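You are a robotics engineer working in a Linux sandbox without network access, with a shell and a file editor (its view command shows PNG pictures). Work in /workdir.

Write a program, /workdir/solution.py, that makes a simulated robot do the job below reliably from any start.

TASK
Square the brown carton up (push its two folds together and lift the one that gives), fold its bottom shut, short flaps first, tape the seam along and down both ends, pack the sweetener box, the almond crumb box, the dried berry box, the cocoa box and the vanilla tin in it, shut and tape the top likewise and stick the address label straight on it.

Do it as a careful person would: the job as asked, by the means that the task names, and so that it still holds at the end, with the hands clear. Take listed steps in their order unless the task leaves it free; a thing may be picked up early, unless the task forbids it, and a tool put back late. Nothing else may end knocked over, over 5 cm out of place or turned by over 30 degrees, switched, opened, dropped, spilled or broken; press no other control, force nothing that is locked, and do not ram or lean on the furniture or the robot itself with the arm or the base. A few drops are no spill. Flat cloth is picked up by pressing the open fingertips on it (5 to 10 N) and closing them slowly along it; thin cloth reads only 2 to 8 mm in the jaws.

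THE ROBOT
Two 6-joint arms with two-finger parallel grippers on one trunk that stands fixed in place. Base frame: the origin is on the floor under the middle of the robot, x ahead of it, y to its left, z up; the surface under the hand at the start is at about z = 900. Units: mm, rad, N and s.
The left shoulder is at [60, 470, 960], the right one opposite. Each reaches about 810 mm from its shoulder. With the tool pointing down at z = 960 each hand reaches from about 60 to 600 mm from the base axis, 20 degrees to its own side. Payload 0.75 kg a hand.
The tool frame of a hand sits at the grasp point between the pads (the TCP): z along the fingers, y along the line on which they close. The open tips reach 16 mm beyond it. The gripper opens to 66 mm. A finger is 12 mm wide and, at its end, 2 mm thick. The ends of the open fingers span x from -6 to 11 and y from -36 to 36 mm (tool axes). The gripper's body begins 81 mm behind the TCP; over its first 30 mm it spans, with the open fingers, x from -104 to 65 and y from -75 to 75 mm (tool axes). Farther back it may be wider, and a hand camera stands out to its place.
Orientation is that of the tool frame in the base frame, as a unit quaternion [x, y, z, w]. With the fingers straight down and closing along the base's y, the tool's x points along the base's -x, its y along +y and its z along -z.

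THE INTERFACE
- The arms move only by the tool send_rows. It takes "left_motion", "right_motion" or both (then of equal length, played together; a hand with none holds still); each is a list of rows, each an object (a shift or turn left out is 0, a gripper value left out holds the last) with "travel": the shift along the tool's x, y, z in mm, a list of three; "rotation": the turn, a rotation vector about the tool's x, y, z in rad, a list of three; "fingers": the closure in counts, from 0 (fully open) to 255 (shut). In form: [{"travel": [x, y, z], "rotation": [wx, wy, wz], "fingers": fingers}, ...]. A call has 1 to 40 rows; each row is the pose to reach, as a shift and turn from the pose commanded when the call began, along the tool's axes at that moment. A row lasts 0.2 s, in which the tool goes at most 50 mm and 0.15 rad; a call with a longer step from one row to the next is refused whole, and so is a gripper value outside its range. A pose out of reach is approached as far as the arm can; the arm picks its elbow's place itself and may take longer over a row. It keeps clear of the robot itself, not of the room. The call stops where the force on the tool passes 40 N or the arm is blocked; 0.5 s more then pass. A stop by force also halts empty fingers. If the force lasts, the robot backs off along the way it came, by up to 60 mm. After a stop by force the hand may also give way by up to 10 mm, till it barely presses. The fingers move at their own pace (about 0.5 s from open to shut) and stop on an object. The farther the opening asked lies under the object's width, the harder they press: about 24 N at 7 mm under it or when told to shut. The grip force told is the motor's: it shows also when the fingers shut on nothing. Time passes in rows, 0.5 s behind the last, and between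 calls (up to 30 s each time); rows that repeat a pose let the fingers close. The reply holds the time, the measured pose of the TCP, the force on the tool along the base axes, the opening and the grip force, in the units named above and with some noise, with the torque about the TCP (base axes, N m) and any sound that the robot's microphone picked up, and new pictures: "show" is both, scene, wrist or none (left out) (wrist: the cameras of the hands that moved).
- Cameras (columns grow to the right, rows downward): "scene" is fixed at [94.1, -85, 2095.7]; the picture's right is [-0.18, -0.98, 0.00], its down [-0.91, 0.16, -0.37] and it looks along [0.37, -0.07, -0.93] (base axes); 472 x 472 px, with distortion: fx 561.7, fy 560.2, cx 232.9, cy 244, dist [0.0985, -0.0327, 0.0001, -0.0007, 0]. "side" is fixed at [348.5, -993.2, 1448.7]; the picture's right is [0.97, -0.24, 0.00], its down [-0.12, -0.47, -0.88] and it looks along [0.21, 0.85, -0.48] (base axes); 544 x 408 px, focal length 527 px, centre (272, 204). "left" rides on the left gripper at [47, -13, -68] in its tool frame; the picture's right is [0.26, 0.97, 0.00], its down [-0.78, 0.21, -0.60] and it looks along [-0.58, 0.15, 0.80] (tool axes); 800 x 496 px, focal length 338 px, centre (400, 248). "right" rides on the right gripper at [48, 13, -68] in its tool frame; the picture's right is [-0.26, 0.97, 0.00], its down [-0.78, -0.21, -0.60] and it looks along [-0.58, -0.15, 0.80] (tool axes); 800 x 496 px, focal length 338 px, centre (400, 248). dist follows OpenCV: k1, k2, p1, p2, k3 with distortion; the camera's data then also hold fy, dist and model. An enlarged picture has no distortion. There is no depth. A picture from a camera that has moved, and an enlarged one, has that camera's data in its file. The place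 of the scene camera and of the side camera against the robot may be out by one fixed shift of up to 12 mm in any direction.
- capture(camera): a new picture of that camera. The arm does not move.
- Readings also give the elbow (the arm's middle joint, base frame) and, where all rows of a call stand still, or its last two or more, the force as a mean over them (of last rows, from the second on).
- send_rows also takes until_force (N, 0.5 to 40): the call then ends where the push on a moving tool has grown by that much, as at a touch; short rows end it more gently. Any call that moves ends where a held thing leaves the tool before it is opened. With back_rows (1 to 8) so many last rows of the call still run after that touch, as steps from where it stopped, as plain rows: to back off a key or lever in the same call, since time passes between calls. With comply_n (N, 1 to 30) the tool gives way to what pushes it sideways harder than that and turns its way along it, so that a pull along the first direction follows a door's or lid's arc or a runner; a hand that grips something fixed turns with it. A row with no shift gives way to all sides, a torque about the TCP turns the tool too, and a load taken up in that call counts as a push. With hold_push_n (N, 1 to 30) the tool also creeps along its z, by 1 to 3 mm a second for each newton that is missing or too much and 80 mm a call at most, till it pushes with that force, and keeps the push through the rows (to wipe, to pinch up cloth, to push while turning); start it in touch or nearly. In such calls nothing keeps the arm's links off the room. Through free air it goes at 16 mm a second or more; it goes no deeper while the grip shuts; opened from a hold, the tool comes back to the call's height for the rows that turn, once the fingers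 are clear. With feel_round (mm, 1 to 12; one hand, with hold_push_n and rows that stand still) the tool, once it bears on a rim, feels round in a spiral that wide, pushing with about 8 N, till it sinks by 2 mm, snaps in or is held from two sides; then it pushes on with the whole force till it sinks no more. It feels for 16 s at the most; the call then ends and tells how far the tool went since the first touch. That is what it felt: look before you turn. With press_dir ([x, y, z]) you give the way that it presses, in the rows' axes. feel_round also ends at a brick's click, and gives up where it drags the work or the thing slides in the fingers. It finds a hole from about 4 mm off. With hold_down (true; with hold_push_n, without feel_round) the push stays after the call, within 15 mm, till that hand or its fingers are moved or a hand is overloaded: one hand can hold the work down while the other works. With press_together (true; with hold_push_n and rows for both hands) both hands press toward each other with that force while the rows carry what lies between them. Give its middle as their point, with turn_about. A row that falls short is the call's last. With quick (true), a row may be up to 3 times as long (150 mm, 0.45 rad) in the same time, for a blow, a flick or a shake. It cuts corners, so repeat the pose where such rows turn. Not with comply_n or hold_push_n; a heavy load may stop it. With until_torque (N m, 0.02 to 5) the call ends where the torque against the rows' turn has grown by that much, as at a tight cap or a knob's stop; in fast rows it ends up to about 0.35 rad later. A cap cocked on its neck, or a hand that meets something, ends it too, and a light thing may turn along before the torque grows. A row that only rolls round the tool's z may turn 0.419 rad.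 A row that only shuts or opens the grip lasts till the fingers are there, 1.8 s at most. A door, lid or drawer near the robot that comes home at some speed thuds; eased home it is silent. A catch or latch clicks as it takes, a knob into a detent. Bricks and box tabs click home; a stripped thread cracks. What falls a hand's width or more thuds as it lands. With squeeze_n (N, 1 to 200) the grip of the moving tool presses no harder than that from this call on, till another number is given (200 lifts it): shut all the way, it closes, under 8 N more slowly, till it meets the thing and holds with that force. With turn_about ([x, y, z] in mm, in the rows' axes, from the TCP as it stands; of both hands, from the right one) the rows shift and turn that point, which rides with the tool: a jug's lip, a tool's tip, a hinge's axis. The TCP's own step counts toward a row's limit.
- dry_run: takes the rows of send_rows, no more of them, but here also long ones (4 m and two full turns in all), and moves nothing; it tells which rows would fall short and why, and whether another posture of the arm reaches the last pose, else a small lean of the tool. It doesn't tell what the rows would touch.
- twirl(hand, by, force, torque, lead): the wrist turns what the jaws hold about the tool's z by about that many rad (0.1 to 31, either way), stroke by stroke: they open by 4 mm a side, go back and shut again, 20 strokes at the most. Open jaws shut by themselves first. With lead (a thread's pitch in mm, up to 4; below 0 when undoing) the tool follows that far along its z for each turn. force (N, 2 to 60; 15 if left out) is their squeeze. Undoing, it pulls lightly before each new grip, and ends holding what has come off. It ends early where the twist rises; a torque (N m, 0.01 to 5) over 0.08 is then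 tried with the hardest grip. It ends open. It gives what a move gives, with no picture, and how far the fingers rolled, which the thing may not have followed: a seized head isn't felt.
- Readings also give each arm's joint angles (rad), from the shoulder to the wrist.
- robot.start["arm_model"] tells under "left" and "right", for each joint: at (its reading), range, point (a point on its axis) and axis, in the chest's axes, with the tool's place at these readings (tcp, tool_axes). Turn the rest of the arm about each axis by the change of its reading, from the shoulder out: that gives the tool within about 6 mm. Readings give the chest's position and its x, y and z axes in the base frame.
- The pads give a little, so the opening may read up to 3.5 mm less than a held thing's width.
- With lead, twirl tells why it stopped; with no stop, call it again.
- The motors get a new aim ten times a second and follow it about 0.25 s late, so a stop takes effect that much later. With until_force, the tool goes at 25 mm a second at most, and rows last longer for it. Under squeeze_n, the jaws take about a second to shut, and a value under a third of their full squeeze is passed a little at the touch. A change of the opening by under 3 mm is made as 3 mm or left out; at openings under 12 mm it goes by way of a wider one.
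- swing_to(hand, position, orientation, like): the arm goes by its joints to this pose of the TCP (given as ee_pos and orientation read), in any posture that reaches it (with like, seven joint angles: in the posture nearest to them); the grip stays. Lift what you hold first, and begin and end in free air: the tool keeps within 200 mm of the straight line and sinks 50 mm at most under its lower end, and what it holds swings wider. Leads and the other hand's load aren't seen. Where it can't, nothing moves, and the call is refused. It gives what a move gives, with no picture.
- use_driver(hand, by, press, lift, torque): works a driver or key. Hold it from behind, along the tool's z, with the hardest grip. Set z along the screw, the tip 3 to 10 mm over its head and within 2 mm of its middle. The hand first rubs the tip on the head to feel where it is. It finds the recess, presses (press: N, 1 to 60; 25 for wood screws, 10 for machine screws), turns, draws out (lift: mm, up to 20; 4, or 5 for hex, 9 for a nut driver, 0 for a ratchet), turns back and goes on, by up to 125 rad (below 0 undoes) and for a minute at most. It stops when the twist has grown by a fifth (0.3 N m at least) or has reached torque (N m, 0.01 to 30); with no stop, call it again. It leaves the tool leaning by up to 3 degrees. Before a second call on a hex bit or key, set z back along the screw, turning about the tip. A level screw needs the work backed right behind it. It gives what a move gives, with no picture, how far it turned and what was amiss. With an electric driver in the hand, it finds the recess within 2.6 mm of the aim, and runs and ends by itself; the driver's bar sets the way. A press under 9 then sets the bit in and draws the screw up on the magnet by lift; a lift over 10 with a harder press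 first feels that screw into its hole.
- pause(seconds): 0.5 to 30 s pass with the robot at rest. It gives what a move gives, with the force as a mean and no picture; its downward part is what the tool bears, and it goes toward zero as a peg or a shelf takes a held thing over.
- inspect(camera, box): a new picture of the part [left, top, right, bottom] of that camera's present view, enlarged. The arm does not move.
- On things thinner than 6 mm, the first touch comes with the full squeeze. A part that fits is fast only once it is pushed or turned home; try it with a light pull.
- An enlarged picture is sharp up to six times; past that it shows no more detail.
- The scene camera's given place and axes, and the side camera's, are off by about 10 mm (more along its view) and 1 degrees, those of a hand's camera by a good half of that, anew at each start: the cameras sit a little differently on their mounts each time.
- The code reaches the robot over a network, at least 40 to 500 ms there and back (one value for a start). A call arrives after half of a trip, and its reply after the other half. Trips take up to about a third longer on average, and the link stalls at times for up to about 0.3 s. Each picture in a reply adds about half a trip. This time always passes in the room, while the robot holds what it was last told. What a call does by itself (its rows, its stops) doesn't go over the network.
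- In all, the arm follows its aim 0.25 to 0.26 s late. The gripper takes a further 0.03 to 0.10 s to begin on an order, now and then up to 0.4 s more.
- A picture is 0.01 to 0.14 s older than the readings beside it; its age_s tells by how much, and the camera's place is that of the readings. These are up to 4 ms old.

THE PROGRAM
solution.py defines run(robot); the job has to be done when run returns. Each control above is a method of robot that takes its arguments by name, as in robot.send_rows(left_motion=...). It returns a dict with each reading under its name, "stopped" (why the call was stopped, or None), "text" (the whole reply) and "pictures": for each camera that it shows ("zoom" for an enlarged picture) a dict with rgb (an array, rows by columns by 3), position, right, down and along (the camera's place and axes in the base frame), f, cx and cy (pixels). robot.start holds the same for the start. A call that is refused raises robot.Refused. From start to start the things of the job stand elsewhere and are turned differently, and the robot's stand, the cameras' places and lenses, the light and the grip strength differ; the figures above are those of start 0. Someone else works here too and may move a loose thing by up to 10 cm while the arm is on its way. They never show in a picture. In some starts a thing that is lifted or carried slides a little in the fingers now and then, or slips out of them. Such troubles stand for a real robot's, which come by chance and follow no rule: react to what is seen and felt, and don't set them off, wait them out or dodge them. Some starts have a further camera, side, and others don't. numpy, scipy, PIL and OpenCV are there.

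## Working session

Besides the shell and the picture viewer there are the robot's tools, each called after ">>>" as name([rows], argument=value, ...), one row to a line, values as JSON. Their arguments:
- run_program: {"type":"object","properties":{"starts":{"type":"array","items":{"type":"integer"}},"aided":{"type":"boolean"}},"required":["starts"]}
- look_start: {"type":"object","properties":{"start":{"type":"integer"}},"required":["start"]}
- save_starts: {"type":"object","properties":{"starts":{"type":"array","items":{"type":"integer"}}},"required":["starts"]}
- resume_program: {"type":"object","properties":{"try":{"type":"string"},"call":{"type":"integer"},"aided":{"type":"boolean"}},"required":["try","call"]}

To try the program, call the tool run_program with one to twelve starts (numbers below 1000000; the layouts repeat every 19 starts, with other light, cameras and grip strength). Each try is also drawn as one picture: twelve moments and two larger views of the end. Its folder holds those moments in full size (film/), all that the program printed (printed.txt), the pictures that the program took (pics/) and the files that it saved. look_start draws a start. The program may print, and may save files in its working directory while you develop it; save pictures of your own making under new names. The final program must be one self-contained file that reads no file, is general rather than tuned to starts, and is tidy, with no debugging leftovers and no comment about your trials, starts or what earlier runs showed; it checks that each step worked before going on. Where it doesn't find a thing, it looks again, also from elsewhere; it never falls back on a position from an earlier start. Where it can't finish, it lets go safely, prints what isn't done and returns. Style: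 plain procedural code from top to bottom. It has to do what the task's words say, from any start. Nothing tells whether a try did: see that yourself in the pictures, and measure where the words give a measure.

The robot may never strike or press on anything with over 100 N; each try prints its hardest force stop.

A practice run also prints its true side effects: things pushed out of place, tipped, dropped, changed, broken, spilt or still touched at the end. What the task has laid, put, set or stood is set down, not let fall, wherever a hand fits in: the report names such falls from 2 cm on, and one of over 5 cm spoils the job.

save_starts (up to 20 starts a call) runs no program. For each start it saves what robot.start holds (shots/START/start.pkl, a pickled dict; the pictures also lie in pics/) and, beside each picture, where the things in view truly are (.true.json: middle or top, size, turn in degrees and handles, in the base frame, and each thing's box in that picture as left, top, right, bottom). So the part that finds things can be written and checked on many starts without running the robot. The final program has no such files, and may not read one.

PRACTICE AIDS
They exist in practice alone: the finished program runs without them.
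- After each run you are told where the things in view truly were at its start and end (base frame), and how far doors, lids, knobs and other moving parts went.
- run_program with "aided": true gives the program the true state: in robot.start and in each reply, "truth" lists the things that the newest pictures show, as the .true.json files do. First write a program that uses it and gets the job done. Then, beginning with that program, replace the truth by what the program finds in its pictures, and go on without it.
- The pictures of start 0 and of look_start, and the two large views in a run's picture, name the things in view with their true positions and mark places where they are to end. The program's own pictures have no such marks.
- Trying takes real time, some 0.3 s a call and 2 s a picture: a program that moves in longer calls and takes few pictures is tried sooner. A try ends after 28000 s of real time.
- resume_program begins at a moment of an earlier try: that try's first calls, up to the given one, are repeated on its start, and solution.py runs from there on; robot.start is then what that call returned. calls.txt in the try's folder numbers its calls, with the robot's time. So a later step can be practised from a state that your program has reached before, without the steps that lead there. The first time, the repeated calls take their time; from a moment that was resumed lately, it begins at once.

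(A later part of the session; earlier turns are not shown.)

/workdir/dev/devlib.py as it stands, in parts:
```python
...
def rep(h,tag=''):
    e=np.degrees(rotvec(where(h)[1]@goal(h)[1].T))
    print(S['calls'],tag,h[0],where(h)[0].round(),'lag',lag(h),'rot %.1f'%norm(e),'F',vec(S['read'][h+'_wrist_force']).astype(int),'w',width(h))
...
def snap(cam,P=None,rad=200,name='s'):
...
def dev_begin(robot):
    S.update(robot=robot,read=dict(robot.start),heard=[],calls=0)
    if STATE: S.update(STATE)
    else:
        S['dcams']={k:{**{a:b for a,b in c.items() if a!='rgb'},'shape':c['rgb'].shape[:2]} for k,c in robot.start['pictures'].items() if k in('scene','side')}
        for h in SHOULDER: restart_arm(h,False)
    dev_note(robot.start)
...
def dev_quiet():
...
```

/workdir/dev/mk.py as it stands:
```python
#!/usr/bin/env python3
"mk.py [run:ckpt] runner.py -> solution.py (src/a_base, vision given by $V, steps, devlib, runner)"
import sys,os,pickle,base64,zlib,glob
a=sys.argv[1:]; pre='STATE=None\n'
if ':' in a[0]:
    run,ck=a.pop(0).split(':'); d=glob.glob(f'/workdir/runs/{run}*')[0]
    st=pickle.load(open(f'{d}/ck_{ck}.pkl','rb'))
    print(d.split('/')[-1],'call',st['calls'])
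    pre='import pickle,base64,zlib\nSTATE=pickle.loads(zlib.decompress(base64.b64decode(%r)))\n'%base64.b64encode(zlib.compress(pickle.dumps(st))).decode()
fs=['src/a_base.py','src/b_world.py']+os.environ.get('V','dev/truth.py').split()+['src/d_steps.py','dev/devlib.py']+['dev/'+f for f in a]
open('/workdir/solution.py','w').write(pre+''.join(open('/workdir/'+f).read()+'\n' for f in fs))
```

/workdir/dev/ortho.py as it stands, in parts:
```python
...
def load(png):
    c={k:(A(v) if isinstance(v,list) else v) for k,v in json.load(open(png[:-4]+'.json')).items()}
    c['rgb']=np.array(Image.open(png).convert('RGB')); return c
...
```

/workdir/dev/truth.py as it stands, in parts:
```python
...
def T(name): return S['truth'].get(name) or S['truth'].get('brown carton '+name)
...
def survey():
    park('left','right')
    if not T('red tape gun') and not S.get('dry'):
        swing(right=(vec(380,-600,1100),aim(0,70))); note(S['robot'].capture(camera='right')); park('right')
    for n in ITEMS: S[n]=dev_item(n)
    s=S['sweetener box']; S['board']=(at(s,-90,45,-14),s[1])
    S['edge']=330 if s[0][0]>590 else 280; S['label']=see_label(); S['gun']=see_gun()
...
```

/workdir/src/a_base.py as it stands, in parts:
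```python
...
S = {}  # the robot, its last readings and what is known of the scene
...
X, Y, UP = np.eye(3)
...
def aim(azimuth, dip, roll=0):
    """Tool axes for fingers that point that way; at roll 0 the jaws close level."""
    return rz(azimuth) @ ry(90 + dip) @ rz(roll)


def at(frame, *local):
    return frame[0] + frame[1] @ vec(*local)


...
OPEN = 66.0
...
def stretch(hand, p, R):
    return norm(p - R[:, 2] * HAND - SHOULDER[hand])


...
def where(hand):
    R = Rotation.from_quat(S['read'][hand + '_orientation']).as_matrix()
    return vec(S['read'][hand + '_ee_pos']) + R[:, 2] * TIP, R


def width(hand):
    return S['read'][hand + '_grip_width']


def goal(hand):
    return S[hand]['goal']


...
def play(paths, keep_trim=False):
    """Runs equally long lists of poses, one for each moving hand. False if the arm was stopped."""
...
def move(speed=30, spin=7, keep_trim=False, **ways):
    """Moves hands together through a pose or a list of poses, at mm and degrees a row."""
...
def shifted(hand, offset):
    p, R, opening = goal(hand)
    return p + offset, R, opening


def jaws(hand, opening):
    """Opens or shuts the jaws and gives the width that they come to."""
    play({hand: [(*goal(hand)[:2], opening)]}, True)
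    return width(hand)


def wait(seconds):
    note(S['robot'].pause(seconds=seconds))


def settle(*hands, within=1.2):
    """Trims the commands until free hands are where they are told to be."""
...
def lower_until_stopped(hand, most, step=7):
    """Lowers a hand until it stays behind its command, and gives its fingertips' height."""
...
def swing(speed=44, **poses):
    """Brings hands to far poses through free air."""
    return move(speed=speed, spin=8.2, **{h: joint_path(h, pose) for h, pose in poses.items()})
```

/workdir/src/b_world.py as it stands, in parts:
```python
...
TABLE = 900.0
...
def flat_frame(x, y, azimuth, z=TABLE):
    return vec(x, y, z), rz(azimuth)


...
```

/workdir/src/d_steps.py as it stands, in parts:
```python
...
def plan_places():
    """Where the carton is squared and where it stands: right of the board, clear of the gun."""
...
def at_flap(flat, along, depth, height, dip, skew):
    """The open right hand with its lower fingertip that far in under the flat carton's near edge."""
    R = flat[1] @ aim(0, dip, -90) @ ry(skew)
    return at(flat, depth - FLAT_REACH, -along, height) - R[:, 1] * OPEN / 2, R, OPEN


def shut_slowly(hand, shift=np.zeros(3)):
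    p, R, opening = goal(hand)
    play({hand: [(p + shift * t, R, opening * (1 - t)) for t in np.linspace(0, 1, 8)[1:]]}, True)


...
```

```bash
cd /workdir && cat > dev/x1.py <<'E'
def cart2(tag=''):
    n=S['now']; g=lambda k:n.get('brown carton'+k,{})
    print('   ',tag,g('').get('centre'),g('').get('yaw'),'t',g('').get('tilt'),'Lw',g(' left wall').get('now'),'Bb',g(' back bottom flap').get('now'),g(' back bottom flap').get('handles'),'Fb',g(' front bottom flap').get('now'),'Rb',g(' right bottom flap').get('now'),'grip',S['read']['right_finger_force'])
def run(robot):
    dev_begin(robot); dev_quiet()
    try:
        survey(); plan_places()
        t=T('brown carton'); f=flat_frame(*t['centre'][:2],t['yaw']+90); flat=(at(f,0,105,0),f[1])
        s,dip=230,38
        skew=next((k for k in (0,10,20) if stretch('right',*at_flap(flat,s,-25,0,dip,k)[:2])>190),27)
        P=lambda d,h,w=OPEN: (*at_flap(flat,s,d,h,dip,skew)[:2],w)
        swing(right=P(-18,110)); move(speed=20,right=P(-18,22)); settle('right')
        lower_until_stopped('right',42); p,R=where('right'); h=(p+R[:,1]*width('right')/2)[2]-TABLE
        rep('right','touch %.1f skew %d'%(h,skew)); cart2()
        move(speed=5,keep_trim=True,right=[P(-18,h-2),P(12,h-2)]); rep('right','slid'); cart2()
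        snap('side',at(flat,-110,-s,10),60,'a')
        p,R,_=P(12,h+1)
        for w in (56,44,20,0):
            w0=goal('right')[2]; play({'right':[(p,R,x) for x in np.linspace(w0,w,4)[1:]]},True); rep('right','w%d'%w); cart2()
        wait(3); rep('right','held'); cart2()
        snap('side',at(flat,-100,-s,25),60,'b')
        play({'right':[(p,R,x) for x in np.linspace(0,OPEN,8)[1:]]},True); rep('right','open'); cart2()
        wait(1); cart2()
        snap('side',at(flat,-100,-s,25),60,'c')
    except Failed as e:
        if S.get('dry'): raise
        print('FAILED',e)
E
dev/mk.py x1.py && python3 dev/dry.py 0 1 6 7 2>&1 | tail -8
```

```text
0 12 calls 27s ok run/rtable=2
1 12 calls 27s ok run/rtable=2
6 12 calls 26s ok run/rtable=2
7 2 calls 10s FAIL Failed('the right hand cannot reach [ 373. -471. 1018.]')
     REACH right [ 372.6 -471.1 1018.4] [ 68.2  39.4 -61.6] 267 from [-0.5 -0.5  2.4  0.9  1.  -3. ] to [-0.5 -0.5  2.4  1.   0.9 -3.1] 
```

>>> run_program(starts=[0,1,6], aided=true)

```text
start 0: the program ran to its end; ended at 36 s after 21 calls; force stops 0; side effects: none; picture: runs/055_start0/film.png
truly, at the start (base frame, mm): brown carton middle [514.0, -238.0, 902.0], turned -83.0 degrees; sweetener box middle [610.0, 70.0, 932.0], turned -90.0 degrees; brown carton inside top [473.0, -243.0, 976.0], turned -83.0 degrees; almond crumb box middle [610.0, -10.0, 932.0], turned -90.0 degrees; dried berry box middle [435.0, 125.0, 931.0], turned -90.0 degrees; cocoa box middle [435.0, 215.0, 931.0], turned -90.0 degrees; vanilla tin middle [450.0, 30.0, 934.0], turned -90.0 degrees; address label middle [571.0, 200.0, 989.0], turned -90.0 degrees; brown carton left bottom flap middle [430.0, -216.0, 908.0], turned to 0.0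 degrees (shut 90.0, open 0.0); brown carton front bottom flap middle [430.0, -248.0, 902.0], turned to 0.0 degrees (shut 90.0, open 0.0); brown carton left wall middle [511.0, -206.0, 908.0], turned to 2.0 degrees (shut 90.0, open 0.0); brown carton back bottom flap middle [447.0, -392.0, 911.0], turned to 0.0 degrees (shut 90.0, open 0.0); brown carton left top flap middle [591.0, -197.0, 908.0], turned to 0.0 degrees (shut 90.0, open 0.0); brown carton right bottom flap middle [455.0, -424.0, 904.0], turned to -0.0 degrees (shut 90.0, open 0.0); brown carton front top flap middle [599.0, -228.0, 902.0], turned to 0.0 degrees (shut 90.0, open 0.0); brown carton back wall middle [531.0, -382.0, 911.0], turned to 178.0 degrees (shut 90.0, open 0.0)
truly, at the end (base frame, mm): sweetener box middle [610.0, 70.0, 932.0], turned -90.0 degrees; brown carton inside top [493.0, -241.0, 976.0], turned -79.0 degrees; almond crumb box middle [610.0, -10.0, 932.0], turned -90.0 degrees; dried berry box middle [435.0, 125.0, 931.0], turned -90.0 degrees; cocoa box middle [435.0, 215.0, 931.0], turned -90.0 degrees; vanilla tin middle [450.0, 30.0, 934.0], turned -90.0 degrees; address label middle [571.0, 200.0, 989.0], turned -90.0 degrees; brown carton back bottom flap middle [478.0, -391.0, 911.0], turned to -0.4 degrees (shut 90.0, open 0.0); brown carton right bottom flap middle [488.0, -423.0, 904.0], turned to -0.1 degrees (shut 90.0, open 0.0); brown carton front bottom flap middle [450.0, -249.0, 902.0], turned to -0.0 degrees (shut 90.0, open 0.0); brown carton back wall middle [562.0, -375.0, 911.0], turned to 178.0 degrees (shut 90.0, open 0.0); brown carton right wall middle [568.0, -407.0, 904.0], turned to 2.0 degrees (shut 90.0, open 0.0); brown carton left bottom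 flap middle [448.0, -216.0, 908.0], turned to 0.0 degrees (shut 90.0, open 0.0); brown carton left wall middle [528.0, -201.0, 908.0], turned to 2.0 degrees (shut 90.0, open 0.0); brown carton back top flap middle [645.0, -359.0, 911.0], turned to -0.0 degrees (shut 90.0, open 0.0); brown carton right top flap middle [647.0, -392.0, 904.0], turned to 0.0 degrees (shut 90.0, open 0.0)
truly, parts that move: brown carton left bottom flap turns from 90 (shut) to 0 (open) degrees: 0 at the start, 0 to 0 on the way, 0 at the end; brown carton front bottom flap turns from 90 (shut) to 0 (open) degrees: 0 at the start, 0 to 0 on the way, -0 at the end; brown carton left wall turns from 90 (shut) to 0 (open) degrees: 2 at the start, 2 to 2 on the way, 2 at the end; brown carton back bottom flap turns from 90 (shut) to 0 (open) degrees: 0 at the start, -0.4 to 0 on the way, -0.4 at the end; brown carton left top flap turns from 90 (shut) to 0 (open) degrees: 0 at the start, 0 to 0 on the way, 0 at the end; brown carton right bottom flap turns from 90 (shut) to 0 (open) degrees: -0 at the start, -0.1 to -0 on the way, -0.1 at the end; brown carton front top flap turns from 90 (shut) to 0 (open) degrees: 0 at the start, 0 to 0 on the way, 0 at the end; brown carton back wall turns from 90 (shut) to 0 (open) degrees: 178 at the start, 178 to 178 on the way, 178 at the end

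start 1: the program ran to its end; ended at 32 s after 18 calls; force stops 0; side effects: none; picture: runs/055_start1/film.png
truly, at the start (base frame, mm): brown carton middle [464.0, -244.0, 902.0], turned -109.0 degrees; sweetener box middle [560.0, 20.0, 932.0], turned -90.0 degrees; brown carton inside top [424.0, -230.0, 976.0], turned -109.0 degrees; almond crumb box middle [560.0, -60.0, 932.0], turned -90.0 degrees; dried berry box middle [385.0, 75.0, 931.0], turned -90.0 degrees; cocoa box middle [385.0, 165.0, 931.0], turned -90.0 degrees; vanilla tin middle [400.0, -20.0, 934.0], turned -90.0 degrees; address label middle [521.0, 150.0, 989.0], turned -90.0 degrees; brown carton left bottom flap middle [398.0, -187.0, 908.0], turned to 0.0 degrees (shut 90.0, open 0.0); brown carton front bottom flap middle [383.0, -216.0, 902.0], turned to 0.0 degrees (shut 90.0, open 0.0); brown carton left wall middle [474.0, -213.0, 908.0], turned to 2.0 degrees (shut 90.0, open 0.0); brown carton back bottom flap middle [336.0, -353.0, 911.0], turned to 0.0 degrees (shut 90.0, open 0.0); brown carton right bottom flap middle [329.0, -385.0, 904.0], turned to -0.0 degrees (shut 90.0, open 0.0); brown carton back wall middle [416.0, -381.0, 911.0], turned to 178.0 degrees (shut 90.0, open 0.0); beater middle [656.0, 659.0, 1045.0], turned 1.0 degrees; back left ring key middle [644.0, 459.0, 903.0], slid to -0.0 (shut 0.0, open 2.0)
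truly, at the end (base frame, mm): brown carton middle [481.0, -247.0, 902.0], turned -105.0 degrees; sweetener box middle [560.0, 20.0, 932.0], turned -90.0 degrees; brown carton inside top [440.0, -236.0, 976.0], turned -105.0 degrees; almond crumb box middle [560.0, -60.0, 932.0], turned -90.0 degrees; dried berry box middle [385.0, 75.0, 931.0], turned -90.0 degrees; cocoa box middle [385.0, 165.0, 931.0], turned -90.0 degrees; vanilla tin middle [400.0, -20.0, 934.0], turned -90.0 degrees; address label middle [521.0, 150.0, 989.0], turned -90.0 degrees; brown carton back bottom flap middle [360.0, -364.0, 911.0], turned to -0.5 degrees (shut 90.0, open 0.0); brown carton right bottom flap middle [355.0, -397.0, 904.0], turned to -0.0 degrees (shut 90.0, open 0.0); brown carton back wall middle [442.0, -387.0, 911.0], turned to 178.0 degrees (shut 90.0, open 0.0); brown carton front bottom flap middle [399.0, -224.0, 902.0], turned to 0.1 degrees (shut 90.0, open 0.0); brown carton left bottom flap middle [411.0, -194.0, 908.0], turned to 0.0 degrees (shut 90.0, open 0.0); brown carton left wall middle [490.0, -216.0, 908.0], turned to 2.0 degrees (shut 90.0, open 0.0); brown carton back top flap middle [524.0, -409.0, 911.0], turned to 0.0 degrees (shut 90.0, open 0.0); brown carton front top flap middle [563.0, -270.0, 902.0], turned to 0.2 degrees (shut 90.0, open 0.0)
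truly, parts that move: brown carton left bottom flap turns from 90 (shut) to 0 (open) degrees: 0 at the start, 0 to 0 on the way, 0 at the end; brown carton front bottom flap turns from 90 (shut) to 0 (open) degrees: 0 at the start, 0 to 0.1 on the way, 0.1 at the end; brown carton left wall turns from 90 (shut) to 0 (open) degrees: 2 at the start, 2 to 2 on the way, 2 at the end; brown carton back bottom flap turns from 90 (shut) to 0 (open) degrees: 0 at the start, -0.5 to 0 on the way, -0.5 at the end; brown carton right bottom flap turns from 90 (shut) to 0 (open) degrees: -0 at the start, -0.1 to -0 on the way, -0 at the end; brown carton back wall turns from 90 (shut) to 0 (open) degrees: 178 at the start, 178 to 178 on the way, 178 at the end; back left ring key slides from 0 (shut) to 2 (open) mm: -0 at the start, -0 to -0 on the way, -0 at the end; brown carton back top flap turns from 90 (shut) to 0 (open) degrees: 0 at the start, 0 to 0 on the way, 0 at the end

start 6: the program ran to its end; ended at 17 s after 9 calls; force stops 0; side effects: none; picture: runs/055_start6/film.png
truly, at the start (base frame, mm): brown carton middle [412.0, -75.0, 902.0], turned -95.0 degrees; sweetener box middle [560.0, 220.0, 932.0], turned -90.0 degrees; brown carton inside top [370.0, -71.0, 976.0], turned -95.0 degrees; almond crumb box middle [560.0, 140.0, 932.0], turned -90.0 degrees; dried berry box middle [385.0, 275.0, 931.0], turned -90.0 degrees; cocoa box middle [385.0, 365.0, 931.0], turned -90.0 degrees; vanilla tin middle [400.0, 180.0, 934.0], turned -90.0 degrees; address label middle [521.0, 350.0, 989.0], turned -90.0 degrees; pastry board middle [470.0, 265.0, 907.0], turned -90.0 degrees; red tape gun middle [467.0, -423.0, 929.0], turned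 0.0 degrees; brown carton left bottom flap middle [334.0, -35.0, 908.0], turned to 0.0 degrees (shut 90.0, open 0.0); label feeder middle [547.0, 350.0, 951.0], turned -90.0 degrees; brown carton right bottom flap middle [316.0, -245.0, 904.0], turned to -0.0 degrees (shut 90.0, open 0.0); brown carton right wall middle [397.0, -252.0, 904.0], turned to 2.0 degrees (shut 90.0, open 0.0); brown carton back bottom flap middle [315.0, -212.0, 911.0], turned to 0.0 degrees (shut 90.0, open 0.0); brown carton left wall middle [415.0, -43.0, 908.0], turned to 2.0 degrees (shut 90.0, open 0.0)
truly, at the end (base frame, mm): brown carton middle [412.0, -75.0, 902.0], turned -95.0 degrees; sweetener box middle [560.0, 220.0, 932.0], turned -90.0 degrees; brown carton inside top [370.0, -71.0, 976.0], turned -95.0 degrees; almond crumb box middle [560.0, 140.0, 932.0], turned -90.0 degrees; dried berry box middle [385.0, 275.0, 931.0], turned -90.0 degrees; cocoa box middle [385.0, 365.0, 931.0], turned -90.0 degrees; vanilla tin middle [400.0, 180.0, 934.0], turned -90.0 degrees; address label middle [521.0, 350.0, 989.0], turned -90.0 degrees; brown carton back bottom flap middle [315.0, -212.0, 911.0], turned to 0.0 degrees (shut 90.0, open 0.0); brown carton right bottom flap middle [316.0, -245.0, 904.0], turned to -0.0 degrees (shut 90.0, open 0.0); brown carton front bottom flap middle [328.0, -68.0, 902.0], turned to 0.0 degrees (shut 90.0, open 0.0); brown carton back wall middle [400.0, -219.0, 911.0], turned to 178.0 degrees (shut 90.0, open 0.0); brown carton left bottom flap middle [334.0, -35.0, 908.0], turned to 0.0 degrees (shut 90.0, open 0.0); brown carton right wall middle [397.0, -252.0, 904.0], turned to 2.0 degrees (shut 90.0, open 0.0); brown carton left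 wall middle [415.0, -43.0, 908.0], turned to 2.0 degrees (shut 90.0, open 0.0); brown carton back top flap middle [484.0, -227.0, 911.0], turned to 0.0 degrees (shut 90.0, open 0.0)
truly, parts that move: brown carton left bottom flap turns from 90 (shut) to 0 (open) degrees: 0 at the start, 0 to 0 on the way, 0 at the end; brown carton right bottom flap turns from 90 (shut) to 0 (open) degrees: -0 at the start, -0 to -0 on the way, -0 at the end; brown carton right wall turns from 90 (shut) to 0 (open) degrees: 2 at the start, 2 to 2 on the way, 2 at the end; brown carton back bottom flap turns from 90 (shut) to 0 (open) degrees: 0 at the start, 0 to 0 on the way, 0 at the end; brown carton left wall turns from 90 (shut) to 0 (open) degrees: 2 at the start, 2 to 2 on the way, 2 at the end; brown carton front bottom flap turns from 90 (shut) to 0 (open) degrees: 0 at the start, 0 to 0 on the way, 0 at the end; brown carton back wall turns from 90 (shut) to 0 (open) degrees: 178 at the start, 178 to 178 on the way, 178 at the end; brown carton back top flap turns from 90 (shut) to 0 (open) degrees: 0 at the start, 0 to 0 on the way, 0 at the end
FAILED the right hand met nothing below it
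```

```bash
cd /workdir && for s in 0 1 6; do echo == $s; cat runs/055_start$s/log.txt | cut -c1-150; done; cat mont.py | head -20; rm -f pics/m.png; ls runs/055_start0 runs/055_start1
```

```text
== 0
10 touch -1.5 skew 0 r [ 412. -378.  925.] lag [-0.5 -1.2  4.6] rot 0.7 F [-3 -2  5] w 65.6
     [514.0, -238.0, 902.0] -83.0 t 0 Lw 2.0 Bb 0.0 [[422.0, -429.0, 911.0]] Fb 0.0 Rb -0.0 grip 0.0
11 slid r [ 442. -372.  926.] lag [-0.2  0.4  3.3] rot 0.8 F [-6  0  0] w 66.0
     [524.0, -236.0, 902.0] -80.0 t 0 Lw 2.0 Bb 0.0 [[443.0, -432.0, 911.0]] Fb 0.0 Rb -0.1 grip 0.1
13 w56 r [ 443. -372.  929.] lag [1.  0.4 3.6] rot 0.4 F [ 0  3 -2] w 56.3
     [529.0, -234.0, 903.0] -80.0 t 1 Lw 2.0 Bb -0.3 [[448.0, -430.0, 914.0]] Fb 0.0 Rb -0.1 grip 0.0
14 w44 r [ 444. -373.  931.] lag [ 1.9 -0.5  5.1] rot 0.6 F [ 0  2 -1] w 44.4
     [534.0, -233.0, 902.0] -79.0 t 0 Lw 2.0 Bb -0.4 [[457.0, -430.0, 911.0]] Fb -0.0 Rb -0.1 grip 0.1
15 w20 r [ 444. -374.  930.] lag [ 1.5 -0.9  4.6] rot 0.7 F [ 0  1 -3] w 20.4
     [534.0, -233.0, 902.0] -79.0 t 0 Lw 2.0 Bb -0.4 [[457.0, -430.0, 911.0]] Fb -0.0 Rb -0.1 grip 0.0
16 w0 r [ 445. -375.  932.] lag [ 2.8 -2.7  6.3] rot 1.2 F [1 0 0] w 0.0
     [534.0, -233.0, 902.0] -79.0 t 0 Lw 2.0 Bb -0.4 [[457.0, -430.0, 911.0]] Fb -0.0 Rb -0.1 grip 19.1
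17 held r [ 445. -375.  932.] lag [ 3.2 -2.3  6.8] rot 1.2 F [2 0 0] w 0.0
     [534.0, -233.0, 902.0] -79.0 t 0 Lw 2.0 Bb -0.4 [[457.0, -430.0, 911.0]] Fb -0.0 Rb -0.1 grip 18.9
19 open r [ 444. -373.  931.] lag [ 1.9 -0.5  5.6] rot 0.6 F [ 0  1 -2] w 66.0
     [534.0, -233.0, 902.0] -79.0 t 0 Lw 2.0 Bb -0.4 [[457.0, -430.0, 911.0]] Fb -0.0 Rb -0.1 grip 0.1
     [534.0, -233.0, 902.0] -79.0 t 0 Lw 2.0 Bb -0.4 [[457.0, -430.0, 911.0]] Fb -0.0 Rb -0.1 grip 0.0
== 1
7 touch 4.2 skew 0 r [ 310. -323.  930.] lag [-1.9  1.1  9.8] rot 1.2 F [-18  -6  33] w 64.0
     [464.0, -244.0, 902.0] -109.0 t 0 Lw 2.0 Bb 0.0 [[298.0, -376.0, 911.0]] Fb 0.0 Rb -0.0 grip 0.0
8 slid r [ 340. -331.  931.] lag [-0.1  2.7  2.3] rot 0.8 F [-5 -3  3] w 65.6
     [469.0, -245.0, 902.0] -107.0 t 0 Lw 2.0 Bb 0.0 [[308.0, -383.0, 911.0]] Fb 0.0 Rb -0.1 grip 0.0
10 w56 r [ 341. -334.  933.] lag [ 0.2 -0.7  1.5] rot 0.3 F [ 0  3 -3] w 56.0
     [473.0, -245.0, 902.0] -107.0 t 0 Lw 2.0 Bb -0.2 [[313.0, -384.0, 912.0]] Fb 0.0 Rb -0.1 grip 0.1
11 w44 r [ 342. -334.  934.] lag [ 1.3 -0.2  2.5] rot 0.3 F [ 2  3 -2] w 44.2
     [478.0, -246.0, 904.0] -106.0 t 1 Lw 2.0 Bb -0.4 [[319.0, -386.0, 917.0]] Fb 0.0 Rb -0.1 grip 0.4
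12 w20 r [ 342. -335.  934.] lag [ 1.1 -1.1  3. ] rot 0.2 F [ 0  0 -2] w 20.2
     [481.0, -247.0, 902.0] -105.0 t 0 Lw 2.0 Bb -0.5 [[324.0, -389.0, 911.0]] Fb 0.1 Rb -0.0 grip 0.0
13 w0 r [ 342. -335.  935.] lag [ 1.3 -1.3  3.3] rot 0.3 F [ 0 -1  0] w 0.0
     [481.0, -247.0, 902.0] -105.0 t 0 Lw 2.0 Bb -0.5 [[324.0, -389.0, 911.0]] Fb 0.1 Rb -0.0 grip 24.7
14 held r [ 342. -335.  935.] lag [ 1.4 -1.1  3.5] rot 0.3 F [0 0 0] w 0.0
     [481.0, -247.0, 902.0] -105.0 t 0 Lw 2.0 Bb -0.5 [[324.0, -389.0, 911.0]] Fb 0.1 Rb -0.0 grip 24.0
16 open r [ 342. -335.  935.] lag [ 1.7 -1.3  3.7] rot 0.3 F [ 0  0 -2] w 65.9
     [481.0, -247.0, 902.0] -105.0 t 0 Lw 2.0 Bb -0.5 [[324.0, -389.0, 911.0]] Fb 0.1 Rb -0.0 grip 0.1
     [481.0, -247.0, 902.0] -105.0 t 0 Lw 2.0 Bb -0.5 [[324.0, -389.0, 911.0]] Fb 0.1 Rb -0.0 grip 0.0
== 6
FAILED the right hand met nothing below it
import sys
from PIL import Image
# usage: mont.py out cols width files...
out,cols,w=sys.argv[1],int(sys.argv[2]),int(sys.argv[3])
ims=[Image.open(f).convert('RGB') for f in sys.argv[4:]]
ims=[i.resize((w,int(w*i.size[1]/i.size[0])),Image.LANCZOS) for i in ims]
rows=[ims[k:k+cols] for k in range(0,len(ims),cols)]
H=sum(max(i.size[1] for i in r) for r in rows)
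W=Image.new('RGB',(cols*w,H)); y=0
for r in rows:
    for j,i in enumerate(r): W.paste(i,(j*w,y))
    y+=max(i.size[1] for i in r)
W.save(out)
runs/055_start0:
a.png
b.png
c.png
calls.txt
film
film.png
log.txt
pics
printed.txt
solution.py

runs/055_start1:
a.png
b.png
c.png
calls.txt
film
film.png
log.txt
pics
printed.txt
solution.py
```

```bash
cd /workdir && python3 - <<'E'
import pickle
for s in range(19):
    st=pickle.load(open(f'shots/{s}/start.pkl','rb')); print(s, round(st['pictures']['scene']['f'],1), 'side' in st['pictures'], end=' | ')
E
grep -n "" runs/014_start16/printed.txt | sed -n 1,45p | cut -c1-140; head -c 900 runs/014_start16/calls.txt
```

```text
0 561.7 True | 1 464.0 True | 2 559.7 True | 3 560.0 True | 4 552.1 True | 5 592.3 True | 6 449.5 True | 7 440.2 True | 8 484.2 True | 9 532.8 True | 10 451.5 True | 11 536.3 True | 12 314.5 True | 13 468.6 True | 14 331.5 True | 15 532.6 True | 16 561.4 True | 17 516.6 True | 18 593.0 True | 1:[475. -90.   0.] 0.0
2:(13, 'board') 548.2914047118062
3:10 top l p [443.7 -91.7 922.2] e [3.5 0.  8.9] [-1.2 -0.4  0.3] F [ 0. -2.  7.] w 0.0
4:11 press l p [446.7 -94.3 921.9] e [ 6.5 -2.6 20.6] [-2.4 -1.3  0.4] F [ 1. -2. 10.] w 0.0
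5:17 table r p [ 337.8 -265.2  937. ] e [-0.3  2.8  8.6] [ 0.6 -0.8  0.3] F [-8. -3. 15.] w 65.0
6:22  r p [ 339.7 -267.8  941. ] e [ 1.6  0.2 -0.5] [-0.2  0.  -0.2] F [ 0. -0. -6.] w 65.9
7:     C[ 476 -197  902] y-90 t0 Bw=178 Lw=2
8:CKPT a 22
9:25  r p [ 348.8 -267.2  943.5] e [1.7 0.8 2. ] [ 0.6 -0.3 -0.3] F [-3. -5.  0.] w 65.9
10:     C[ 476 -197  902] y-90 t0 Bw=178 Lw=2
11:26  r p [ 356.9 -266.7  941.9] e [0.8 1.3 0.4] [ 0.3  0.1 -0.3] F [-6. -6. -0.] w 65.9
12:     C[ 476 -197  902] y-90 t0 Bw=178 Lw=2
13:27  r p [ 365.3 -267.   941.4] e [ 0.2  1.  -0.1] [ 0.3  0.2 -0.4] F [-6. -6.  0.] w 65.9
14:     C[ 479 -195  902] y-88 t0 Bb=-1.3 Bw=178 Lw=2
15:30  r p [ 377.7 -266.8  941.3] e [ 0.6  1.2 -0.2] [ 0.1  0.1 -0.4] F [-6. -5.  1.] w 65.9
16:     C[ 484 -193  902] y-86 t0 Bb=-2.1 Bw=178 Lw=2 Rw=2
17:31  r p [ 388.8 -268.3  941.8] e [-0.3 -0.3  0.3] [ 0.3  0.3 -0.5] F [-6. -5. -1.] w 65.9
18:     C[ 489 -190  902] y-83 t0 Bb=-2.7 Bw=178 Lw=2 Rw=2
19:32  r p [ 399.5 -267.2  941. ] e [-1.6  0.8 -0.5] [ 0.2  0.4 -0.2] F [-10.  -6.   1.] w 65.9
20:     C[ 494 -188  902] y-81 t0 Bb=-3.5 Bw=177.9 Lw=2.2 Rw=2.1
21:33  r p [ 411.4 -265.7  941.1] e [-1.7  2.3 -0.4] [0.3 0.4 0.1] F [-10.  -6.   1.] w 65.9
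22:     C[ 496 -187  902] y-80 t0 Bb=-4.4 Bw=176.7 Lw=3.4 Rw=3.4
23:34  r p [ 422.9 -264.7  941.2] e [-2.2  3.3 -0.3] [-0.2  0.1  0.4] F [-10.  -4.   2.] w 65.9
24:     C[ 498 -185  902] y-78 t0 Bb=-4.4 Bw=175.4 Lw=4.7 Rw=4.6
1 4.4 s send_rows
2 6.3 s send_rows
3 7.6 s send_rows
4 8.8 s send_rows
5 10.0 s send_rows
6 11.6 s send_rows
7 12.9 s send_rows
8 14.3 s send_rows
9 15.6 s send_rows
10 16.9 s send_rows
11 18.1 s send_rows
12 19.5 s send_rows
13 20.8 s send_rows
14 22.2 s send_rows
15 23.6 s send_rows
16 25.0 s send_rows
17 26.5 s send_rows
18 27.6 s send_rows
19 28.8 s send_rows
20 29.9 s send_rows
21 31.1 s send_rows
22 32.3 s send_rows
23 32.8 s inspect
24 33.6 s capture
25 35.5 s send_rows
26 37.1 s send_rows
27 38.6 s send_rows
28 39.2 s inspect
29 40.1 s capture
30 42.1 s send_rows
31 43.7 s send_rows
32 45.2 s send_rows
33 46.7 s send_rows
34 48.4 s send_rows
35 48.8 s inspect
```

```bash
cd /workdir && cat > dev/x1.py <<'E'
def cart2(tag=''):
    n=S['now']; g=lambda k:n.get('brown carton'+k,{})
    print('   ',tag,g('').get('centre'),g('').get('yaw'),'t',g('').get('tilt'),'Lw',g(' left wall').get('now'),'Bb',g(' back bottom flap').get('now'),g(' back bottom flap').get('handles'),'Fb',g(' front bottom flap').get('now'),'Rb',g(' right bottom flap').get('now'))
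def run(robot):
    dev_begin(robot); dev_quiet()
    V={331:'low',561:'arc',593:'self',592:'self'}.get(int(robot.start['pictures']['scene']['f']),'arc')
    try:
        survey(); plan_places()
        t=T('brown carton'); f=flat_frame(*t['centre'][:2],t['yaw']+90); flat=(at(f,0,105,0),f[1])
        s,dip=(228,32) if V!='self' else (228,45)
        P=lambda d,h,w=OPEN,s=s: (at_flap(flat,s,d,h,dip,0)[0]+at_flap(flat,s,d,h,dip,0)[1][:,1]*(OPEN-w)/2,at_flap(flat,s,d,h,dip,0)[1],w)
        if V!='self':
            p=at(flat,-25,-75,9); R=aim(-65,42)
            swing(left=(p+130*UP,R,OPEN)); move(speed=20,left=(p+16*UP,R)); settle('left')
            lower_until_stopped('left',35); move(speed=8,keep_trim=True,left=shifted('left',-35*UP)); rep('left','press'); cart2()
        w=OPEN if V!='self' else 26
        swing(right=P(-18,110,w)); move(speed=20,right=P(-18,22,w)); settle('right')
        lower_until_stopped('right',42); p,R=where('right'); h=(p+R[:,1]*width('right')/2)[2]-TABLE
        rep('right','touch %.1f'%(h)); cart2()
        move(speed=5,keep_trim=True,right=[P(-18,h-2,w),P(10,h-2,w)]); rep('right','slid'); cart2()
        if V=='self':
            move(speed=3,keep_trim=True,right=shifted('right',-5*UP)); rep('right','preload'); cart2()
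            jaws('right',0); rep('right','shut'); cart2()
            move(speed=5,keep_trim=True,right=shifted('right',30*UP+10*X)); rep('right','up'); cart2()
            wait(3); cart2()
        else:
            way=[(11,3,228),(14,7,228),(20,8,220),(27,9,210),(34,10,200)] if V=='low' else [(11,3,228),(13,8,228),(16,16,228),(20,26,228),(26,36,228)]
            for d,z,ss in way:
                move(speed=3,keep_trim=True,right=P(d,h+z,w,ss)); rep('right','d%d z%d'%(d,z)); cart2()
            if V=='low':
                shut_slowly('right'); rep('right','pinch'); cart2()
            else:
                wait(4); move(speed=8,right=P(0,h+12)); rep('right','back'); cart2()
        snap('side',at(flat,-100,-s,25),80,'c')
    except Failed as e:
        if S.get('dry'): raise
        print('FAILED',e)
E
dev/mk.py x1.py && python3 dev/dry.py 14 16 18 2>&1 | tail -8
```

```text
14 15 calls 38s ok run/ltable=-28 run/rtable=2
16 16 calls 41s ok run/ltable=-28 run/rtable=2
18 9 calls 22s ok run/rtable=-3
```

>>> run_program(starts=[14,16,18], aided=true)

```text
start 14: the program ran to its end; ended at 51 s after 27 calls; force stops 0; side effects: parcel left is still touched; parcel back bottom is still touched; picture: runs/056_start14/film.png
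truly, at the start (base frame, mm): brown carton middle [474.0, -195.0, 902.0], turned -90.0 degrees; sweetener box middle [560.0, 120.0, 932.0], turned -90.0 degrees; brown carton inside top [432.0, -195.0, 976.0], turned -90.0 degrees; almond crumb box middle [560.0, 40.0, 932.0], turned -90.0 degrees; dried berry box middle [385.0, 175.0, 931.0], turned -90.0 degrees; cocoa box middle [385.0, 265.0, 931.0], turned -90.0 degrees; vanilla tin middle [400.0, 80.0, 934.0], turned -90.0 degrees; address label middle [521.0, 250.0, 989.0], turned -90.0 degrees; brown carton left bottom flap middle [393.0, -162.0, 908.0], turned to 0.0 degrees (shut 90.0, open 0.0); brown carton front bottom flap middle [389.0, -195.0, 902.0], turned to 0.0 degrees (shut 90.0, open 0.0); brown carton left wall middle [474.0, -162.0, 908.0], turned to 2.0 degrees (shut 90.0, open 0.0); brown carton back bottom flap middle [389.0, -340.0, 911.0], turned to 0.0 degrees (shut 90.0, open 0.0); brown carton left top flap middle [556.0, -162.0, 908.0], turned to 0.0 degrees (shut 90.0, open 0.0); brown carton right bottom flap middle [393.0, -373.0, 904.0], turned to -0.0 degrees (shut 90.0, open 0.0); brown carton front top flap middle [560.0, -195.0, 902.0], turned to 0.0 degrees (shut 90.0, open 0.0); brown carton back wall middle [474.0, -340.0, 911.0], turned to 178.0 degrees (shut 90.0, open 0.0)
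truly, at the end (base frame, mm): brown carton middle [489.0, -196.0, 902.0], turned -84.0 degrees; sweetener box middle [560.0, 120.0, 932.0], turned -90.0 degrees; brown carton inside top [448.0, -200.0, 977.0], turned -84.0 degrees; almond crumb box middle [560.0, 40.0, 932.0], turned -90.0 degrees; dried berry box middle [385.0, 175.0, 931.0], turned -90.0 degrees; cocoa box middle [385.0, 265.0, 931.0], turned -90.0 degrees; vanilla tin middle [400.0, 80.0, 934.0], turned -90.0 degrees; address label middle [521.0, 250.0, 989.0], turned -90.0 degrees; brown carton left wall middle [485.0, -163.0, 908.0], turned to 2.0 degrees (shut 90.0, open 0.0); brown carton left bottom flap middle [405.0, -172.0, 909.0], turned to 0.4 degrees (shut 90.0, open 0.0); brown carton back bottom flap middle [425.0, -349.0, 930.0], turned to -29.2 degrees (shut 90.0, open 0.0); brown carton front bottom flap middle [404.0, -205.0, 903.0], turned to -0.1 degrees (shut 90.0, open 0.0); brown carton right bottom flap middle [427.0, -381.0, 905.0], turned to -0.1 degrees (shut 90.0, open 0.0); brown carton left top flap middle [566.0, -155.0, 908.0], turned to -0.4 degrees (shut 90.0, open 0.0); brown carton back wall middle [504.0, -340.0, 911.0], turned to 178.0 degrees (shut 90.0, open 0.0); brown carton front top flap middle [573.0, -187.0, 902.0], turned to 0.7 degrees (shut 90.0, open 0.0)
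truly, parts that move: brown carton left bottom flap turns from 90 (shut) to 0 (open) degrees: 0 at the start, 0 to 0.4 on the way, 0.4 at the end; brown carton front bottom flap turns from 90 (shut) to 0 (open) degrees: 0 at the start, -0.1 to 0 on the way, -0.1 at the end; brown carton left wall turns from 90 (shut) to 0 (open) degrees: 2 at the start, 2 to 2 on the way, 2 at the end; brown carton back bottom flap turns from 90 (shut) to 0 (open) degrees: 0 at the start, -29.2 to 0 on the way, -29.2 at the end; brown carton left top flap turns from 90 (shut) to 0 (open) degrees: 0 at the start, -0.4 to 0 on the way, -0.4 at the end; brown carton right bottom flap turns from 90 (shut) to 0 (open) degrees: -0 at the start, -0.1 to -0 on the way, -0.1 at the end; brown carton front top flap turns from 90 (shut) to 0 (open) degrees: 0 at the start, 0 to 0.7 on the way, 0.7 at the end; brown carton back wall turns from 90 (shut) to 0 (open) degrees: 178 at the start, 178 to 178 on the way, 178 at the end

start 16: the program ran to its end; ended at 58 s after 28 calls; force stops 0; side effects: parcel left is still touched; picture: runs/056_start16/film.png
truly, at the start (base frame, mm): brown carton middle [475.0, -195.0, 902.0], turned -90.0 degrees; sweetener box middle [560.0, 120.0, 932.0], turned -90.0 degrees; brown carton inside top [432.0, -195.0, 976.0], turned -90.0 degrees; almond crumb box middle [560.0, 40.0, 932.0], turned -90.0 degrees; dried berry box middle [385.0, 175.0, 931.0], turned -90.0 degrees; cocoa box middle [385.0, 265.0, 931.0], turned -90.0 degrees; vanilla tin middle [400.0, 80.0, 934.0], turned -90.0 degrees; address label middle [521.0, 250.0, 989.0], turned -90.0 degrees; brown carton left bottom flap middle [393.0, -162.0,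 908.0], turned to 0.0 degrees (shut 90.0, open 0.0); brown carton front bottom flap middle [389.0, -195.0, 902.0], turned to 0.0 degrees (shut 90.0, open 0.0); brown carton left wall middle [475.0, -162.0, 908.0], turned to 2.0 degrees (shut 90.0, open 0.0); brown carton back bottom flap middle [389.0, -340.0, 911.0], turned to 0.0 degrees (shut 90.0, open 0.0); brown carton left top flap middle [556.0, -162.0, 908.0], turned to 0.0 degrees (shut 90.0, open 0.0); brown carton right bottom flap middle [393.0, -373.0, 904.0], turned to -0.0 degrees (shut 90.0, open 0.0); brown carton front top flap middle [560.0, -195.0, 902.0], turned to 0.0 degrees (shut 90.0, open 0.0); brown carton back wall middle [475.0, -340.0, 911.0], turned to 178.0 degrees (shut 90.0, open 0.0)
truly, at the end (base frame, mm): sweetener box middle [560.0, 120.0, 932.0], turned -90.0 degrees; brown carton inside top [442.0, -199.0, 976.0], turned -85.0 degrees; almond crumb box middle [560.0, 40.0, 932.0], turned -90.0 degrees; dried berry box middle [385.0, 175.0, 931.0], turned -90.0 degrees; cocoa box middle [385.0, 265.0, 931.0], turned -90.0 degrees; vanilla tin middle [400.0, 80.0, 934.0], turned -90.0 degrees; address label middle [521.0, 250.0, 989.0], turned -90.0 degrees; brown carton left wall middle [481.0, -164.0, 908.0], turned to 2.0 degrees (shut 90.0, open 0.0); brown carton left bottom flap middle [400.0, -170.0, 908.0], turned to 0.3 degrees (shut 90.0, open 0.0); brown carton back bottom flap middle [410.0, -347.0, 910.0], turned to 0.5 degrees (shut 90.0, open 0.0); brown carton front bottom flap middle [399.0, -203.0, 902.0], turned to 0.0 degrees (shut 90.0, open 0.0); brown carton right bottom flap middle [417.0, -379.0, 904.0], turned to -0.1 degrees (shut 90.0, open 0.0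); brown carton left top flap middle [562.0, -157.0, 908.0], turned to 0.0 degrees (shut 90.0, open 0.0); brown carton front top flap middle [569.0, -189.0, 902.0], turned to 0.1 degrees (shut 90.0, open 0.0); brown carton back wall middle [495.0, -340.0, 911.0], turned to 178.0 degrees (shut 90.0, open 0.0); brown carton right wall middle [498.0, -373.0, 904.0], turned to 2.0 degrees (shut 90.0, open 0.0)
truly, parts that move: brown carton left bottom flap turns from 90 (shut) to 0 (open) degrees: 0 at the start, 0 to 0.4 on the way, 0.3 at the end; brown carton front bottom flap turns from 90 (shut) to 0 (open) degrees: 0 at the start, -0.1 to 0 on the way, 0 at the end; brown carton left wall turns from 90 (shut) to 0 (open) degrees: 2 at the start, 2 to 2 on the way, 2 at the end; brown carton back bottom flap turns from 90 (shut) to 0 (open) degrees: 0 at the start, -14.8 to 0.5 on the way, 0.5 at the end; brown carton left top flap turns from 90 (shut) to 0 (open) degrees: 0 at the start, 0 to 0 on the way, 0 at the end; brown carton right bottom flap turns from 90 (shut) to 0 (open) degrees: -0 at the start, -0.1 to -0 on the way, -0.1 at the end; brown carton front top flap turns from 90 (shut) to 0 (open) degrees: 0 at the start, 0 to 0.1 on the way, 0.1 at the end; brown carton back wall turns from 90 (shut) to 0 (open) degrees: 178 at the start, 178 to 178 on the way, 178 at the end

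start 18: the program ran to its end; ended at 29 s after 15 calls; force stops 0; side effects: parcel back bottom is still touched; picture: runs/056_start18/film.png
truly, at the start (base frame, mm): brown carton middle [474.0, -195.0, 902.0], turned -90.0 degrees; sweetener box middle [560.0, 120.0, 932.0], turned -90.0 degrees; brown carton inside top [432.0, -195.0, 976.0], turned -90.0 degrees; almond crumb box middle [560.0, 40.0, 932.0], turned -90.0 degrees; dried berry box middle [385.0, 175.0, 931.0], turned -90.0 degrees; cocoa box middle [385.0, 265.0, 931.0], turned -90.0 degrees; vanilla tin middle [400.0, 80.0, 934.0], turned -90.0 degrees; address label middle [521.0, 250.0, 989.0], turned -90.0 degrees; brown carton left bottom flap middle [393.0, -162.0, 908.0], turned to 0.0 degrees (shut 90.0, open 0.0); brown carton front bottom flap middle [389.0, -195.0, 902.0], turned to 0.0 degrees (shut 90.0, open 0.0); brown carton left wall middle [474.0, -162.0, 908.0], turned to 2.0 degrees (shut 90.0, open 0.0); brown carton back bottom flap middle [389.0, -340.0, 911.0], turned to 0.0 degrees (shut 90.0, open 0.0); brown carton right bottom flap middle [393.0, -373.0, 904.0], turned to -0.0 degrees (shut 90.0, open 0.0); brown carton back wall middle [474.0, -340.0, 911.0], turned to 178.0 degrees (shut 90.0, open 0.0); brown carton left top flap middle [556.0, -162.0, 908.0], turned to 0.0 degrees (shut 90.0, open 0.0); brown carton front top flap middle [560.0, -195.0, 902.0], turned to 0.0 degrees (shut 90.0, open 0.0)
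truly, at the end (base frame, mm): brown carton middle [495.0, -198.0, 919.0], turned -90.0 degrees; sweetener box middle [560.0, 120.0, 932.0], turned -90.0 degrees; brown carton inside top [459.0, -203.0, 996.0], turned -90.0 degrees; almond crumb box middle [560.0, 40.0, 932.0], turned -90.0 degrees; dried berry box middle [385.0, 175.0, 931.0], turned -90.0 degrees; cocoa box middle [385.0, 265.0, 931.0], turned -90.0 degrees; vanilla tin middle [400.0, 80.0, 934.0], turned -90.0 degrees; address label middle [521.0, 250.0, 989.0], turned -90.0 degrees; brown carton back bottom flap middle [412.0, -344.0, 933.0], turned to -7.1 degrees (shut 90.0, open 0.0); brown carton right bottom flap middle [414.0, -375.0, 918.0], turned to 0.3 degrees (shut 90.0, open 0.0); brown carton back wall middle [496.0, -343.0, 921.0], turned to 176.6 degrees (shut 90.0, open 0.0); brown carton front bottom flap middle [410.0, -198.0, 926.0], turned to 0.0 degrees (shut 90.0, open 0.0); brown carton right wall middle [495.0, -375.0, 911.0], turned to 3.4 degrees (shut 90.0, open 0.0); brown carton left bottom flap middle [415.0, -166.0, 936.0], turned to -0.0 degrees (shut 90.0, open 0.0); brown carton left wall middle [495.0, -165.0, 929.0], turned to 3.4 degrees (shut 90.0, open 0.0); brown carton back top flap middle [581.0, -342.0, 915.0], turned to -0.7 degrees (shut 90.0, open 0.0)
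truly, parts that move: brown carton left bottom flap turns from 90 (shut) to 0 (open) degrees: 0 at the start, 0 to 0 on the way, -0 at the end; brown carton front bottom flap turns from 90 (shut) to 0 (open) degrees: 0 at the start, 0 to 0 on the way, 0 at the end; brown carton left wall turns from 90 (shut) to 0 (open) degrees: 2 at the start, 2 to 3.4 on the way, 3.4 at the end; brown carton back bottom flap turns from 90 (shut) to 0 (open) degrees: 0 at the start, -7.1 to 0 on the way, -7.1 at the end; brown carton right bottom flap turns from 90 (shut) to 0 (open) degrees: -0 at the start, -0.1 to 0.3 on the way, 0.3 at the end; brown carton back wall turns from 90 (shut) to 0 (open) degrees: 178 at the start, 176.6 to 178 on the way, 176.6 at the end; brown carton left top flap turns from 90 (shut) to 0 (open) degrees: 0 at the start, 0 to 0 on the way, 0 at the end; brown carton front top flap turns from 90 (shut) to 0 (open) degrees: 0 at the start, 0 to 0 on the way, 0 at the end
```

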